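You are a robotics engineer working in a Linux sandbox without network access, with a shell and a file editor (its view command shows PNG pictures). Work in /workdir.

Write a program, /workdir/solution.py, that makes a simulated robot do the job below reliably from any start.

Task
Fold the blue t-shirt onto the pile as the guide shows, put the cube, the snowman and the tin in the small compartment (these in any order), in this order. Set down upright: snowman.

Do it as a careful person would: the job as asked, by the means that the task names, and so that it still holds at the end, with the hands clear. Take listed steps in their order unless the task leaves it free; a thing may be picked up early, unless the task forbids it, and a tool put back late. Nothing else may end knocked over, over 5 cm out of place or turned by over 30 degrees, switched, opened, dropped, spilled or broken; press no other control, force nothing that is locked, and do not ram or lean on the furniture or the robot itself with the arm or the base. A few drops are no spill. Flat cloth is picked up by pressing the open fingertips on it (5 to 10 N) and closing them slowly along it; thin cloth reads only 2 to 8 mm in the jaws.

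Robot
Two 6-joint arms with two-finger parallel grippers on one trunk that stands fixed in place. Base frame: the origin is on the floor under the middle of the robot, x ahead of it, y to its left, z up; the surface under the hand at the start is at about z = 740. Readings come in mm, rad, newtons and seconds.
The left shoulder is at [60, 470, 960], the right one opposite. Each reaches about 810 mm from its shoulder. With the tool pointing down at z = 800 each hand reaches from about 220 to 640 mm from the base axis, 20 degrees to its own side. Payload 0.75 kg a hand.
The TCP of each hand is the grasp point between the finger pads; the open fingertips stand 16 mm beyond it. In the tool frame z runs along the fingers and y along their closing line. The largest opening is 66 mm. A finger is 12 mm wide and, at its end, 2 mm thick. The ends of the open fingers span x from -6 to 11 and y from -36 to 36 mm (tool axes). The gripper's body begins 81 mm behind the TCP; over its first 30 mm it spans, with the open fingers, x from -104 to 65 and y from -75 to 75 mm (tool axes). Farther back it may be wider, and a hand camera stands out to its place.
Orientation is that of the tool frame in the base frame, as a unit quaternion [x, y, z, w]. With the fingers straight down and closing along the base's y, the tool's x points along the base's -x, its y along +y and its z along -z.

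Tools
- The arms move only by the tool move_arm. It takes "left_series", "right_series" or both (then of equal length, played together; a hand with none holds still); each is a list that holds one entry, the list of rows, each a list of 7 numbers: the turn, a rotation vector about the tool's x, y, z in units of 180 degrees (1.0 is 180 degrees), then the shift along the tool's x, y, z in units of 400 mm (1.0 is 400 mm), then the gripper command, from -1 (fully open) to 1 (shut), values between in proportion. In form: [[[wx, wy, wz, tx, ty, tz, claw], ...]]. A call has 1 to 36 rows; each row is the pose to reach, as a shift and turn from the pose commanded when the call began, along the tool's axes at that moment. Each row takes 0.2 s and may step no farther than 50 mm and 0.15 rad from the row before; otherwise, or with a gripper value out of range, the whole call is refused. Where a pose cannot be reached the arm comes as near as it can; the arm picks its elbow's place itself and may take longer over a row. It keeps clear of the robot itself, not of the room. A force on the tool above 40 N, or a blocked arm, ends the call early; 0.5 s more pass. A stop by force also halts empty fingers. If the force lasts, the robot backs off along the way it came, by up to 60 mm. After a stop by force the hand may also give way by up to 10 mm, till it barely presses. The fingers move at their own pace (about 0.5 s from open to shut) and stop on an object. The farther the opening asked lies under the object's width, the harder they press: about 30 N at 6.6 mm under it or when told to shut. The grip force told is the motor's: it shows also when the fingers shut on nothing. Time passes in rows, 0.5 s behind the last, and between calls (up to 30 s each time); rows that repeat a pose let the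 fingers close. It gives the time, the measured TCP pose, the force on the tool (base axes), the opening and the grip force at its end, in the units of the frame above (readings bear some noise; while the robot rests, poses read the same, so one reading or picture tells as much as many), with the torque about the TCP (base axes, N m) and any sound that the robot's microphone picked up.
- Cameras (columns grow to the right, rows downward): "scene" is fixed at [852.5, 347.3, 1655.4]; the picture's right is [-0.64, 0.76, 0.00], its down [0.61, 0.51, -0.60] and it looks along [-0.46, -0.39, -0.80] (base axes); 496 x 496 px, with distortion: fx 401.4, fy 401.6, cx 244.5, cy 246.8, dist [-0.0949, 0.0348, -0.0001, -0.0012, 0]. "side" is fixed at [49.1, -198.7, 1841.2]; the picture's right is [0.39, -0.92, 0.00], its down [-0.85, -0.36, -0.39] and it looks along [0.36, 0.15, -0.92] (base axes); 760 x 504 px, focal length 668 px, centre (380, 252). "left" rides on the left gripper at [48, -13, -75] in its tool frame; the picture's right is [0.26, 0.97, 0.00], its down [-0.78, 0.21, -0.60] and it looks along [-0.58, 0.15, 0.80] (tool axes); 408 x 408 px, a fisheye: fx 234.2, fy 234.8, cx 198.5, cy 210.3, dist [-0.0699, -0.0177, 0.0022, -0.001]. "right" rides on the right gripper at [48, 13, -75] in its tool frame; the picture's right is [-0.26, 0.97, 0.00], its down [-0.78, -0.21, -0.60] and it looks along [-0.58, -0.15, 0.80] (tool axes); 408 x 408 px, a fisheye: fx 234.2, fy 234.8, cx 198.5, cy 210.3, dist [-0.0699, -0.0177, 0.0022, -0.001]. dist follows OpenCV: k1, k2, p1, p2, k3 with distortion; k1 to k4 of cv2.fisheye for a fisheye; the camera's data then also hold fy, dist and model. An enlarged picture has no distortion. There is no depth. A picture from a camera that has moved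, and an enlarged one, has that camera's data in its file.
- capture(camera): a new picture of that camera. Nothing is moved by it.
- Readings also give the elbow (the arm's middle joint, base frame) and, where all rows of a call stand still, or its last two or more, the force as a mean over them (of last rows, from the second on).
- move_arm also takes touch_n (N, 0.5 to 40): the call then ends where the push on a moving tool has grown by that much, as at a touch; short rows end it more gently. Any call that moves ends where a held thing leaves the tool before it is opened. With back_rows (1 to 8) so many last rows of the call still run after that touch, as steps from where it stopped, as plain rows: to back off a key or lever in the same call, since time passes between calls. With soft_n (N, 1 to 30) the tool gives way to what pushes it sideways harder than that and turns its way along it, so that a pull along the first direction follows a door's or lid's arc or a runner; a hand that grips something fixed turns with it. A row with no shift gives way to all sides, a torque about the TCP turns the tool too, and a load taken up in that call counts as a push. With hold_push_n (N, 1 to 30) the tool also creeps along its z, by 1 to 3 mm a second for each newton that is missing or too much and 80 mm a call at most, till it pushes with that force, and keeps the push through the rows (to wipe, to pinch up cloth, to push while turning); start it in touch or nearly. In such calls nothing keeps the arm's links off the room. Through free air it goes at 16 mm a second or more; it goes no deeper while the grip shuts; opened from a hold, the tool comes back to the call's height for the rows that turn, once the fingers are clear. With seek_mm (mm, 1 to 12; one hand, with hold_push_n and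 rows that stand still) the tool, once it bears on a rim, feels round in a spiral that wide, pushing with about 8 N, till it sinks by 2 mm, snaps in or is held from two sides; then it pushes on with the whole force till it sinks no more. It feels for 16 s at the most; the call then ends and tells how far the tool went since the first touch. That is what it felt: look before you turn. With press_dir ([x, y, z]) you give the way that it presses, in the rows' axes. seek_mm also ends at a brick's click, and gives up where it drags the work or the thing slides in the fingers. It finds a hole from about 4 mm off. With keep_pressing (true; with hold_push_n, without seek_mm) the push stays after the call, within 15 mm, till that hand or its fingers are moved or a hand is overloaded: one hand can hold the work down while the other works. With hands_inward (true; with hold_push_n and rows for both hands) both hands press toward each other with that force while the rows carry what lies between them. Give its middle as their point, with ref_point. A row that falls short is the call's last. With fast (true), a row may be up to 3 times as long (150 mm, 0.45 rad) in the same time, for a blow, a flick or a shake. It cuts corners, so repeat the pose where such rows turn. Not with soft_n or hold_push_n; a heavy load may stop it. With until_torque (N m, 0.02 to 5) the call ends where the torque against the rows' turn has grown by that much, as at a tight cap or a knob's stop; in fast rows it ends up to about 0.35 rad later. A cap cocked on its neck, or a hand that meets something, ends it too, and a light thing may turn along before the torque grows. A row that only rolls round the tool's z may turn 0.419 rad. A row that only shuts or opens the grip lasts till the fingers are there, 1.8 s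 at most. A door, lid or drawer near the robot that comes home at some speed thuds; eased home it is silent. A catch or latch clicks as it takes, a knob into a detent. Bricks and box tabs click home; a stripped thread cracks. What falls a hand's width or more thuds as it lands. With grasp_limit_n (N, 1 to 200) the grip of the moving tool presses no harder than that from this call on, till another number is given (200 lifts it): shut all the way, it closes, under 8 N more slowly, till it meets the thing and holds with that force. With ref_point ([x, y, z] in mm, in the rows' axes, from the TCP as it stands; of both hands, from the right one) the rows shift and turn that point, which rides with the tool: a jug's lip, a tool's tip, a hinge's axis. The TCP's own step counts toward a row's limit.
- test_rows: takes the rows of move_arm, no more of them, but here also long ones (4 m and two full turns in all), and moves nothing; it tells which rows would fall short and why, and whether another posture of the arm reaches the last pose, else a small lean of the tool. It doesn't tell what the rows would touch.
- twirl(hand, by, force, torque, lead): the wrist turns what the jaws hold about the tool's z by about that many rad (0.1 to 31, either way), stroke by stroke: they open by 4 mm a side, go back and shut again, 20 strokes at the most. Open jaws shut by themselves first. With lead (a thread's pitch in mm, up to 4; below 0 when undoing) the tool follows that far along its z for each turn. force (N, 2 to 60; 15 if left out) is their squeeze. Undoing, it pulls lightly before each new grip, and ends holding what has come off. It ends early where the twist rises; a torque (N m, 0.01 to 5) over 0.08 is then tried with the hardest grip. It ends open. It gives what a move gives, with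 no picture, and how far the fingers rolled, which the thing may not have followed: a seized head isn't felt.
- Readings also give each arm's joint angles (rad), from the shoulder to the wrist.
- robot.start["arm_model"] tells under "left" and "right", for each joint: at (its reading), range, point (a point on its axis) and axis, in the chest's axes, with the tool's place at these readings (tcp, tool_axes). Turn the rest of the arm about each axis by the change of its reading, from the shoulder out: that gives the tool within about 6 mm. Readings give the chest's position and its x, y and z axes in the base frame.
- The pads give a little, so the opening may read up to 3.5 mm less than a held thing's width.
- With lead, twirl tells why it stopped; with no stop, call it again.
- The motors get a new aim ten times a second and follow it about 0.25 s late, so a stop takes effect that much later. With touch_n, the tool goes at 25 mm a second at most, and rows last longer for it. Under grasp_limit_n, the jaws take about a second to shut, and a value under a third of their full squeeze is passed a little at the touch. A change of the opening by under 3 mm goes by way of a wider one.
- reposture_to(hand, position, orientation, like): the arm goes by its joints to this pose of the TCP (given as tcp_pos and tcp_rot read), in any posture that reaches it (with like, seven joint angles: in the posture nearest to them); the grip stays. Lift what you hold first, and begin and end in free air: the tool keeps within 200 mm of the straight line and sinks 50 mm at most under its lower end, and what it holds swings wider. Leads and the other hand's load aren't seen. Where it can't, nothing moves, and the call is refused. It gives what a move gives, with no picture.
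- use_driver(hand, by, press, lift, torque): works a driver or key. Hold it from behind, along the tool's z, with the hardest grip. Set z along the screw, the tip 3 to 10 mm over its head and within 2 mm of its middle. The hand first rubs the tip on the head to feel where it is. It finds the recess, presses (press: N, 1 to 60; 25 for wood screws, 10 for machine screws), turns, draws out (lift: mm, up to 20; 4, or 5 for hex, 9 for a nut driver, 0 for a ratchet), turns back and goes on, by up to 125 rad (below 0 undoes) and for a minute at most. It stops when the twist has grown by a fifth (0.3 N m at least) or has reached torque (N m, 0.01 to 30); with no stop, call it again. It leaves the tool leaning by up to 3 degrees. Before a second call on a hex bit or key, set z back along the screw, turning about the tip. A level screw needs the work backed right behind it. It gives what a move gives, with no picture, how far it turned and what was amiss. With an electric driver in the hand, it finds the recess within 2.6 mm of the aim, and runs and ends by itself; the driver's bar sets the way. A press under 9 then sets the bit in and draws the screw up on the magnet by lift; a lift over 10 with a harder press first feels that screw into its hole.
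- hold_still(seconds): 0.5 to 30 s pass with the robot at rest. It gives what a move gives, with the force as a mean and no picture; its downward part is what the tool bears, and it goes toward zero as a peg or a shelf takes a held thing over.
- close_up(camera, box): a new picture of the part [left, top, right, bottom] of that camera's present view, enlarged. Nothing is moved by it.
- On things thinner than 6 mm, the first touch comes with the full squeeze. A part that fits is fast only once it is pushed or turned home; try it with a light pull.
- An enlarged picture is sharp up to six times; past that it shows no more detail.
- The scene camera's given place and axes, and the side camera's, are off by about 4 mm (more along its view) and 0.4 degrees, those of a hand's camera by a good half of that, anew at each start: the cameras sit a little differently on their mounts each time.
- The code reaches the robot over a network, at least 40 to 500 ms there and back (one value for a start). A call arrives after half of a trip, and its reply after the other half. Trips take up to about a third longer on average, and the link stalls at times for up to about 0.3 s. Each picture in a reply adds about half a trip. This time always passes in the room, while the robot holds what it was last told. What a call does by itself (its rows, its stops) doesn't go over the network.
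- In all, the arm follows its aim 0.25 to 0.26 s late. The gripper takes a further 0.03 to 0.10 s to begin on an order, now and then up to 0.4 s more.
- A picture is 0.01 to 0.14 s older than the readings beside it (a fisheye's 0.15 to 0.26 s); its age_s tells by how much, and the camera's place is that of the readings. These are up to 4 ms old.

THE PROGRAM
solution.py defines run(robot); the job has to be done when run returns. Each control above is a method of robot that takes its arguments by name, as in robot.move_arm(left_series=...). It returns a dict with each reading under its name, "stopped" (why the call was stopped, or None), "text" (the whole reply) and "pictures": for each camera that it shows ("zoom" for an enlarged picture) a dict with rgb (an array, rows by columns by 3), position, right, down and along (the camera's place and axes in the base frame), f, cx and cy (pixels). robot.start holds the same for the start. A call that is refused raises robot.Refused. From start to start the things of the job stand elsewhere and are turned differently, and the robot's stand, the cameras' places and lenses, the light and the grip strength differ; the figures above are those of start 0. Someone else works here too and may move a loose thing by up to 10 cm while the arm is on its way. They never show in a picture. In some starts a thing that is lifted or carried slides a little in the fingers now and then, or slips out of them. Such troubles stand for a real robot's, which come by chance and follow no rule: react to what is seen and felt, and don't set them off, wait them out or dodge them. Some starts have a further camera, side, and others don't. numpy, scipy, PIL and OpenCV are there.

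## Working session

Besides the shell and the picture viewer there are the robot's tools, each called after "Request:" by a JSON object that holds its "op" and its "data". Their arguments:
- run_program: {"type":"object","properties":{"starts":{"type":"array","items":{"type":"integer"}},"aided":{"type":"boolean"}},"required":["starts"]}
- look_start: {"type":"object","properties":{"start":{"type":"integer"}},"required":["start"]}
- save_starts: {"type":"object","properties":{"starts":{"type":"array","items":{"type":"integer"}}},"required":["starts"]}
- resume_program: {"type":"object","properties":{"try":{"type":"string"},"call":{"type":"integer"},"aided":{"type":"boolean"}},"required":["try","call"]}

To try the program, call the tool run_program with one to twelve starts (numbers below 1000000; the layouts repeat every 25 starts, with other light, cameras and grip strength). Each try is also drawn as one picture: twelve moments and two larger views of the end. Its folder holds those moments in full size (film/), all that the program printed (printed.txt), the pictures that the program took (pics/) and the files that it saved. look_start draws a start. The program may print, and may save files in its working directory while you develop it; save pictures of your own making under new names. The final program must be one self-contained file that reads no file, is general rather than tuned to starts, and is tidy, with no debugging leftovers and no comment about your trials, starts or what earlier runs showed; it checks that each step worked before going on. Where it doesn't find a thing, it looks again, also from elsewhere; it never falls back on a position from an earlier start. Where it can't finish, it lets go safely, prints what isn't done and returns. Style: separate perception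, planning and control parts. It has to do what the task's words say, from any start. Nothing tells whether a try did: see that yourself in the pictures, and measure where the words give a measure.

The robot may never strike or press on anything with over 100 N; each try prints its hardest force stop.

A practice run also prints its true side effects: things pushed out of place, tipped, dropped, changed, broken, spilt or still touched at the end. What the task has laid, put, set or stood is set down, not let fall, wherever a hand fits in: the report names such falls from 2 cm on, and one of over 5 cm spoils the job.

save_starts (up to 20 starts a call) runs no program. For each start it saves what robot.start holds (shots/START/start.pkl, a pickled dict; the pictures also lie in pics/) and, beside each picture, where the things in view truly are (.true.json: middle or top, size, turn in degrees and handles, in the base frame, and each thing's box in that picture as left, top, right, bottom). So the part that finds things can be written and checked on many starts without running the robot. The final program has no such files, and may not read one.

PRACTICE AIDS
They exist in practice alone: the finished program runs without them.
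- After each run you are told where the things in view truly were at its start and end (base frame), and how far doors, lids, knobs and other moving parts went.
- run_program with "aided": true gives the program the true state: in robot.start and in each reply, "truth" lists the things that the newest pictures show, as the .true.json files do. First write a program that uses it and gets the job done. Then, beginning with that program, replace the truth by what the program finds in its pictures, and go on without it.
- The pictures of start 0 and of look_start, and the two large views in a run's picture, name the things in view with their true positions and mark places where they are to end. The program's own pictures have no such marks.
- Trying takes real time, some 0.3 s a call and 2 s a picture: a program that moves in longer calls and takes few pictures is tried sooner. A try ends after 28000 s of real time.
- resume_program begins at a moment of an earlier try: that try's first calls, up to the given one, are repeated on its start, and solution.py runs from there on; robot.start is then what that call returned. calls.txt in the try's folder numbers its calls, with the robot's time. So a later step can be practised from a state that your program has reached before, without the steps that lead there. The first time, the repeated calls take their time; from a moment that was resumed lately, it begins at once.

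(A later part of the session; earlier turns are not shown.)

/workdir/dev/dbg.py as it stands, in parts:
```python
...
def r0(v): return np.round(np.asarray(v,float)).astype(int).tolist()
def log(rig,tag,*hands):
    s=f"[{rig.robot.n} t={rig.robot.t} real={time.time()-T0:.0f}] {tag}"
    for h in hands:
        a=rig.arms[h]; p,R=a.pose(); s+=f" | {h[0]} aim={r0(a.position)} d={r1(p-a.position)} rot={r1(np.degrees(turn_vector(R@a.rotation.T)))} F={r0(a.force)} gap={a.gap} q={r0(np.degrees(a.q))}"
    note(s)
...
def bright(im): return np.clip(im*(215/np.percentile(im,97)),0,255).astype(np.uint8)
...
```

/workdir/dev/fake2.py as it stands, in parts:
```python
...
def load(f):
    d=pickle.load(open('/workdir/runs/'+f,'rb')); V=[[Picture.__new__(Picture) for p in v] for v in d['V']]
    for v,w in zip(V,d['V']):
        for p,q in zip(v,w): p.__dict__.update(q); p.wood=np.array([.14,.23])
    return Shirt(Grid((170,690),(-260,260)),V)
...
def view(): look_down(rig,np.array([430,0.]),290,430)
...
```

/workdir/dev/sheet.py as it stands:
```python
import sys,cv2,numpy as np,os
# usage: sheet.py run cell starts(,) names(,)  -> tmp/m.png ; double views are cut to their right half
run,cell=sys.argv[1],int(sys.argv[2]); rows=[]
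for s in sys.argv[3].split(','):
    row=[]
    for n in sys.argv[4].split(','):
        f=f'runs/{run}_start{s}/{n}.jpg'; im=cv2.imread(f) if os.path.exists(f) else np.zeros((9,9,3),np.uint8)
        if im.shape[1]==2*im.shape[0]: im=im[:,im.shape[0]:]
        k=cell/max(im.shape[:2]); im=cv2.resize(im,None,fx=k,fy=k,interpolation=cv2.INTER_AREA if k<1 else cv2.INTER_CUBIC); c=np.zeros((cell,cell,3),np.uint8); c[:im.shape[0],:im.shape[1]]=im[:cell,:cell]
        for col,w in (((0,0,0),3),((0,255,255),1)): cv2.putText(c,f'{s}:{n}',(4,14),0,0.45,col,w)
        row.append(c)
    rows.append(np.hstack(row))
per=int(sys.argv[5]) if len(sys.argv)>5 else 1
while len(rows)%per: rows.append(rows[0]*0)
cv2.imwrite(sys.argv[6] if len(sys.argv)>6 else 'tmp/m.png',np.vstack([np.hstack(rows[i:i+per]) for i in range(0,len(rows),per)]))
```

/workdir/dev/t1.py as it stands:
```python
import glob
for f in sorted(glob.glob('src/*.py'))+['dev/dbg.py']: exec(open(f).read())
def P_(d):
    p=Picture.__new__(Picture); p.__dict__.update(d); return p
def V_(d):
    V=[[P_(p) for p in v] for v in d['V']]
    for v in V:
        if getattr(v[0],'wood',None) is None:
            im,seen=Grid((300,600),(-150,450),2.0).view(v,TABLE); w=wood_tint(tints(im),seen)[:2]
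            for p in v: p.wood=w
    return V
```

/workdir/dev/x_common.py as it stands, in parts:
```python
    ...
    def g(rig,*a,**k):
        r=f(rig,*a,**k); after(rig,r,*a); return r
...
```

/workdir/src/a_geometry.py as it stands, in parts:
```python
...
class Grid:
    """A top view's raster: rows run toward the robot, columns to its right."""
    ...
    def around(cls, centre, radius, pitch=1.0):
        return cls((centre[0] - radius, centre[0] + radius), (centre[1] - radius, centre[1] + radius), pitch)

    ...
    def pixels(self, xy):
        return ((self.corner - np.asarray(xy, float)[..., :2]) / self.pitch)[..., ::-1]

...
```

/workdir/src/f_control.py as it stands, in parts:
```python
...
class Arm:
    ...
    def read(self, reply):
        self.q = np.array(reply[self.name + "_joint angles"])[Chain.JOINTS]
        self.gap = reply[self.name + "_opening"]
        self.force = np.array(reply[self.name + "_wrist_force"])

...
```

View /workdir/tmp/m.png

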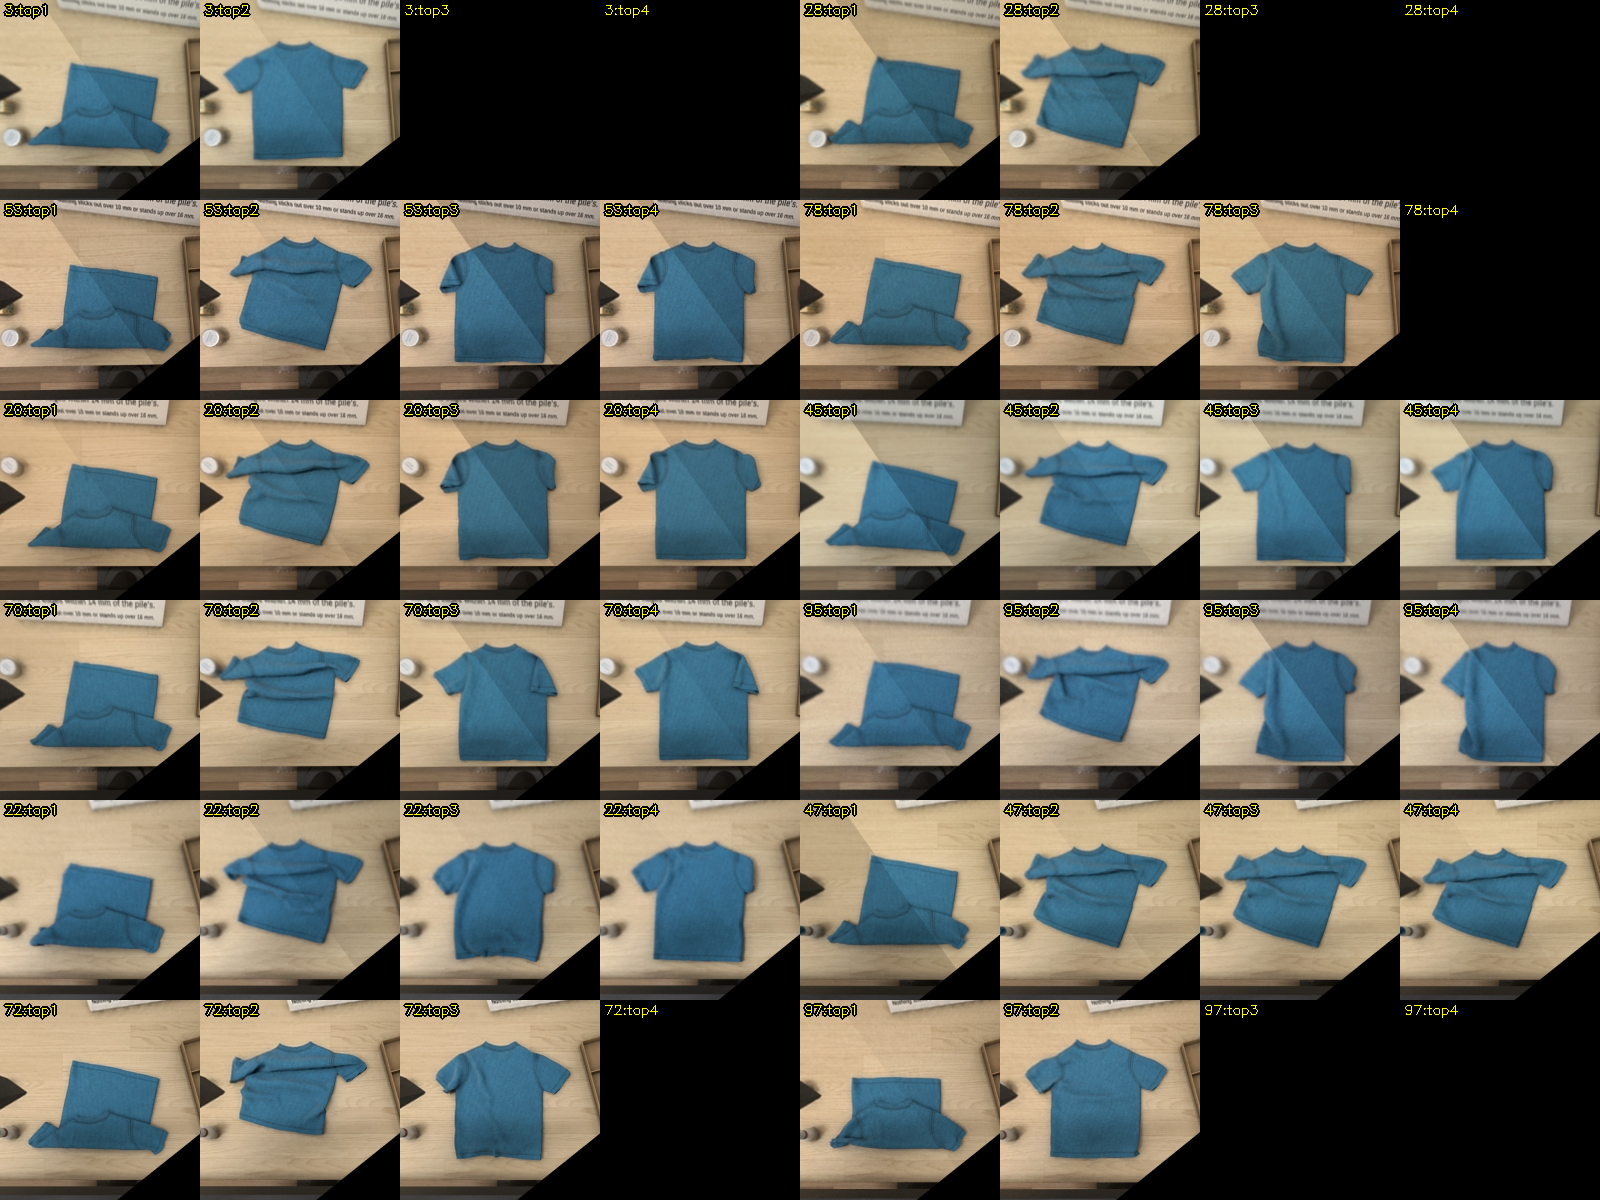

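View /workdir/tmp/n.png

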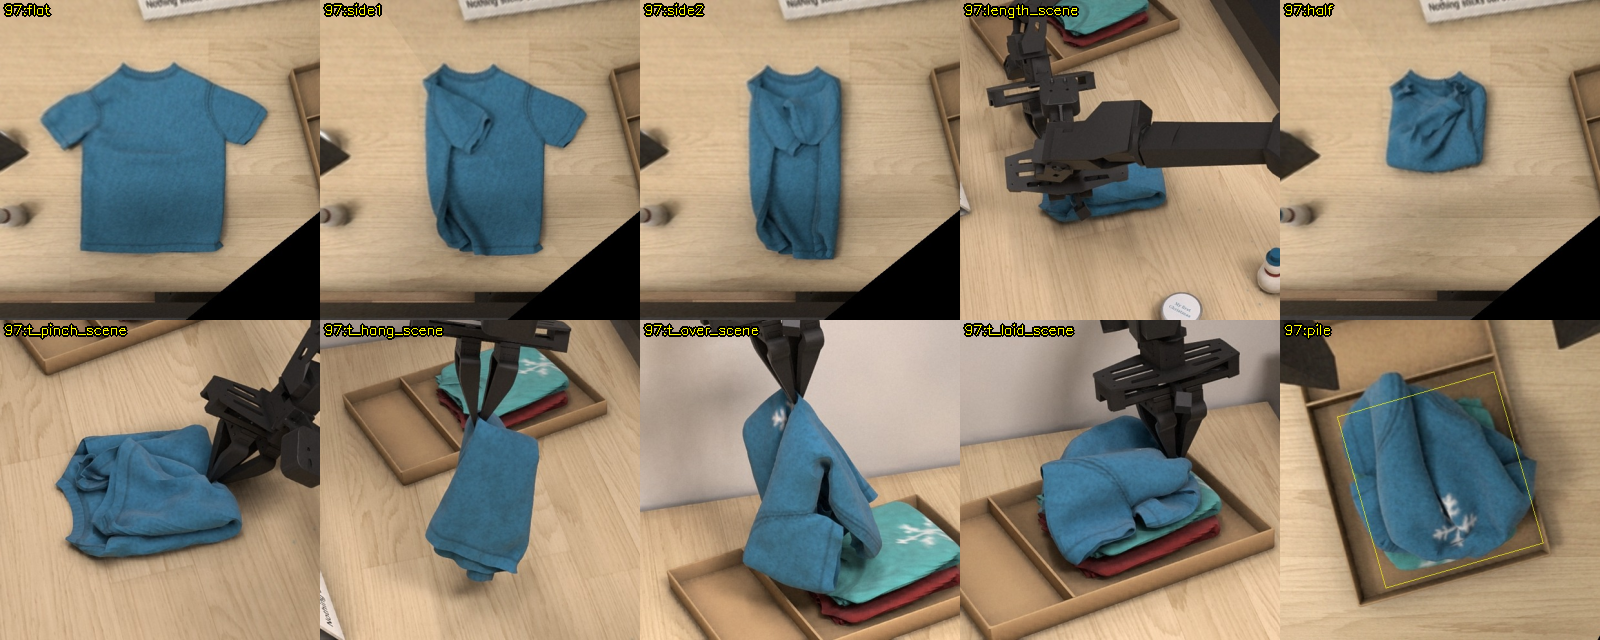

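```bash
cd /workdir
python3 - <<'E'
exec(open('dev/t1.py').read())
ims=[]
for n,name in ((3,'side1'),(78,'side1'),(72,'side1'),(97,'side1'),(97,'side2')):
    d=pickle.load(open(f'runs/013_start{n}/{name}.pkl','rb')); V=V_(d); g=Grid((225,600),(-85,110),0.6)
    ims+=[bright(g.view(V[1],748)[0])]
    print(n,[l.strip() for l in open(f'runs/013_start{n}/log.txt') if l.startswith('sides')][:1],[re.findall(r'gap=\S+',l) for l in open(f'runs/013_start{n}/log.txt') if 'folded' in l])
cv2.imwrite('tmp/m.png',np.hstack(ims)[...,::-1])
E
grep pinch runs/013_start{28,47}/log.txt | tail -3 | sed 's/ rot=\[[^]]*\]//g' | cut -c1-260
```

```text
3 ['sides [[-132, 50], [-128, 68], [-128, 74], [-127, 76], [-126, 78], [-178, 78], [-198, 79], [-103, 81]]'] [['gap=1.5', 'gap=3.0']]
78 ['sides [[-126, 83], [-125, 87], [-123, 84], [-121, 76], [-119, 79], [-166, 77], [-189, 76], [-138, 73]]'] [['gap=2.4', 'gap=2.0']]
72 ['sides [[-126, 80], [-127, 82], [-127, 85], [-125, 86], [-123, 84], [-187, 82], [-193, 79], [-120, 78]]'] [['gap=2.9', 'gap=2.3']]
97 ['sides [[-123, 39], [-123, 52], [-124, 70], [-122, 79], [-122, 83], [-175, 86], [-194, 86], [-124, 82]]'] [['gap=2.8', 'gap=1.9'], ['gap=1.6', 'gap=2.8']]
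97 ['sides [[-123, 39], [-123, 52], [-124, 70], [-122, 79], [-122, 83], [-175, 86], [-194, 86], [-124, 82]]'] [['gap=2.8', 'gap=1.9'], ['gap=1.6', 'gap=2.8']]
runs/013_start47/log.txt:[45 t=79.5 real=437] pinch True yaw82/lean0 yaw-98/lean0 | r aim=[344, -160, 742] d=[5.2, -0.6, 3.7] F=[5, 3, 3] gap=2.4 q=[47, 35, 100, 1, 47, -34] | l aim=[332, 137, 742] d=[4.6, 0.1, 2.7] F=[4, -3, 2] gap=2.4 q=[51, 34, 103, -3, 43,
runs/013_start47/log.txt:[64 t=111.1 real=626] pinch False yaw-84/lean5 yaw81/lean20 | l aim=[530, 125, 743] d=[4.4, -0.9, 6.1] F=[8, -5, 3] gap=0.0 q=[35, 58, 52, 2, 66, -53] | r aim=[541, -71, 745] d=[1.4, -1.2, 4.7] F=[10, 6, 3] gap=1.9 q=[35, 65, 42, 17, 6
runs/013_start47/log.txt:[75 t=130.1 real=676] pinch False yaw-87/lean5 yaw93/lean25 | l aim=[524, 126, 743] d=[4.2, -0.7, 5.6] F=[9, -4, 5] gap=0.0 q=[35, 57, 55, 3, 65, -56] | r aim=[534, -70, 745] d=[4.5, -5.2, 5.2] F=[10, 6, 2] gap=1.9 q=[33, 65, 43, 25, 6
```

View /workdir/tmp/m.png

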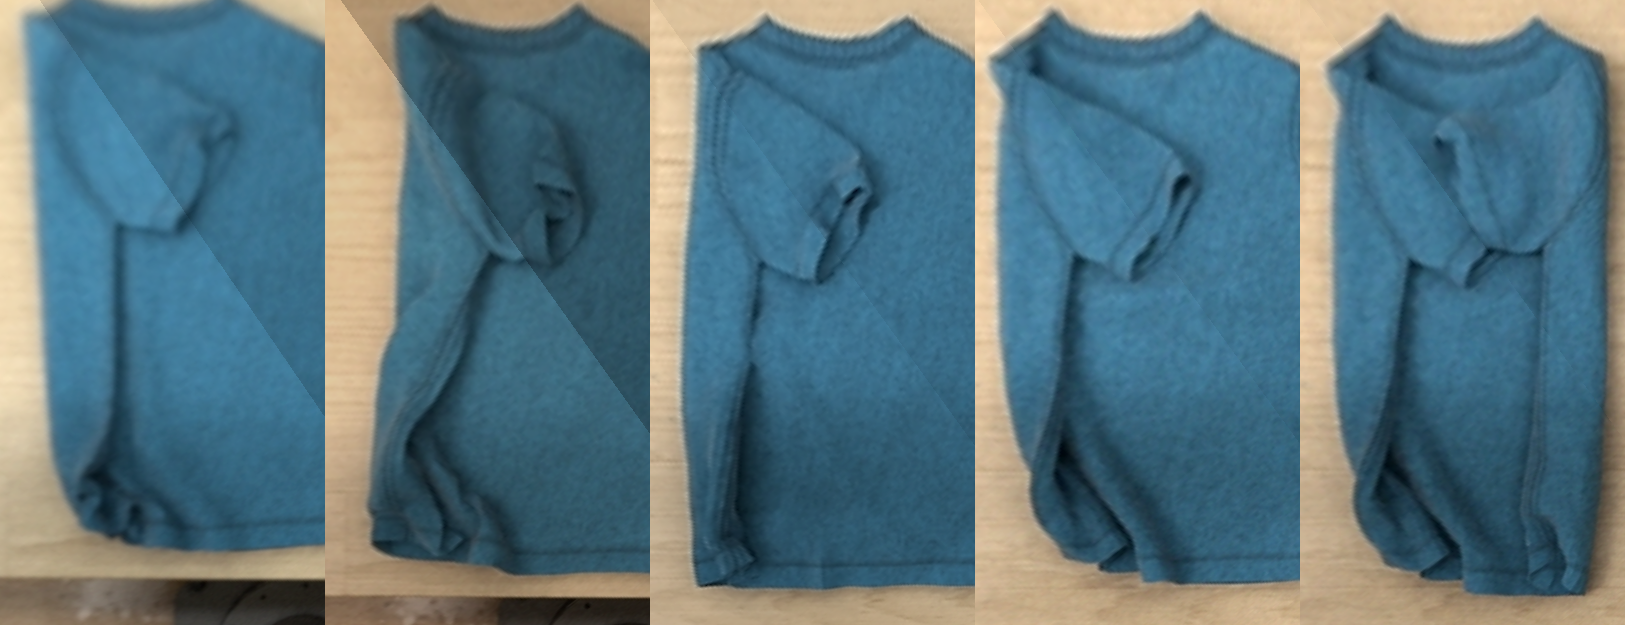

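```bash
cd /workdir; python3 dev/sheet.py 011 320 53,70,72,74 g0_far,g1_far 2 tmp/n1.png; python3 - <<'E'
exec(open('dev/t1.py').read())
ims=[]
for n in (3,20,97,53):
    d=pickle.load(open(f'runs/013_start{n}/top0.pkl','rb')); V=V_(d); c=d['things']['blue baby t-shirt']['centre']; g=Grid.around(np.array(c[:2])+[10,-50],96,0.6); im=bright(g.view(V[1],755)[0])
    l=[x for x in open(f'runs/013_start{n}/log.txt') if 'pinch True' in x][0]; m=re.findall(r'aim=\[(\d+), (-?\d+)',l)[0]; cv2.circle(im,tuple(r0(g.pixels([float(m[0]),float(m[1])]))),5,(255,0,0),1); ims.append(im)
cv2.imwrite('tmp/m.png',np.vstack([np.hstack(ims)[...,::-1],cv2.imread('tmp/n1.png')]))
E
grep -h "dragged\|pinched | l" runs/011_start{53,70,72,74}/log.txt | cut -c1-150 | head -8
```

```text
[19 t=29.9 real=164] dragged hem=[[431, -266, 778], [359, -80, 743]] sl=[[391, -7, 751], [403, -246, 927]] neck=[456, -192, 795] open=0.23 top=989.0 |
[24 t=38.9 real=215] pinched | l aim=[387, -19, 743] d=[-4.2, 0.4, -1.4] rot=[0.4, 0.4, -0.6] F=[-2, 1, 6] gap=3.1 q=[56, 60, 50, 3, 64, -17]
[49 t=80.8 real=484] dragged hem=[[382, -247, 746], [508, -49, 745]] sl=[[312, -10, 755], [405, -233, 949]] neck=[452, -142, 801] open=0.31 top=982.0 
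[54 t=89.8 real=533] pinched | l aim=[312, -18, 742] d=[0.8, 3.2, -1.8] rot=[0.4, 0.2, -0.0] F=[1, -2, 9] gap=2.3 q=[63, 54, 61, 1, 63, 3]
[19 t=29.5 real=143] dragged hem=[[452, -280, 779], [453, -129, 741]] sl=[[345, -38, 748], [403, -254, 926]] neck=[469, -185, 794] open=0.23 top=990.0
[24 t=43.1 real=232] pinched | l aim=[358, -46, 743] d=[-2.6, 0.4, -1.0] rot=[0.3, 0.0, -0.6] F=[1, -2, 8] gap=3.5 q=[60, 64, 42, 1, 68, -15]
[48 t=92.3 real=530] dragged hem=[[383, -260, 743], [490, -39, 742]] sl=[[348, 3, 755], [404, -253, 931]] neck=[461, -152, 795] open=0.31 top=974.0 | 
[53 t=105.7 real=607] pinched | l aim=[346, -9, 742] d=[-3.3, 3.0, -2.6] rot=[0.5, 0.3, -0.6] F=[2, -3, 7] gap=6.2 q=[60, 58, 55, 0, 66, -12]
```

View /workdir/tmp/m.png

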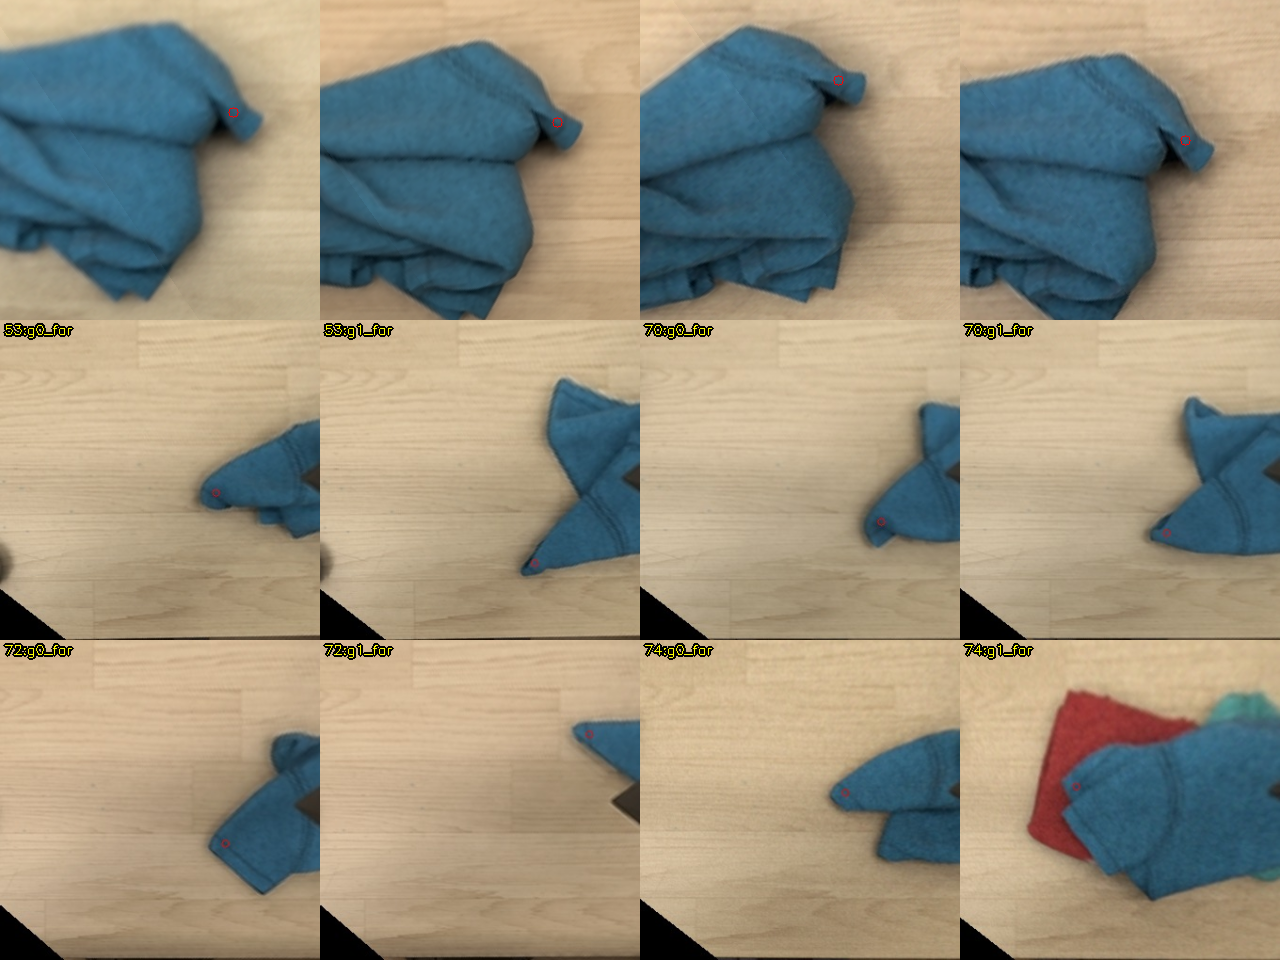

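```bash
cd /workdir; ls; wc -l src/*.py dev/*.py
```

```text
__pycache__
build.sh
cache
dev
pics
runs
shots
solution.py
src
start0
tmp
   274 src/a_geometry.py
   156 src/b_calib.py
   138 src/c_cloth.py
   203 src/e_plan0.py
   237 src/f_control.py
    64 src/f_hands.py
    63 src/g_setup.py
    53 dev/dbg.py
    16 dev/e1.py
    75 dev/e12.py
    89 dev/e13.py
    26 dev/e2.py
    28 dev/e3.py
    13 dev/e4.py
    39 dev/e5.py
     5 dev/e6.py
     3 dev/e7.py
    48 dev/e8.py
     4 dev/ed.py
    41 dev/fake.py
    19 dev/fake2.py
    27 dev/fit1.py
     9 dev/fit2.py
    45 dev/fit3.py
     8 dev/heap.py
    67 dev/lib0.py
    12 dev/mont.py
    17 dev/overview.py
    19 dev/reg0.py
    63 dev/reg1.py
    15 dev/sheet.py
    11 dev/t1.py
     9 dev/v1.py
    27 dev/v2.py
    14 dev/v3.py
    11 dev/v4.py
    10 dev/v5.py
     4 dev/v6.py
    31 dev/x_common.py
  1993 total
```

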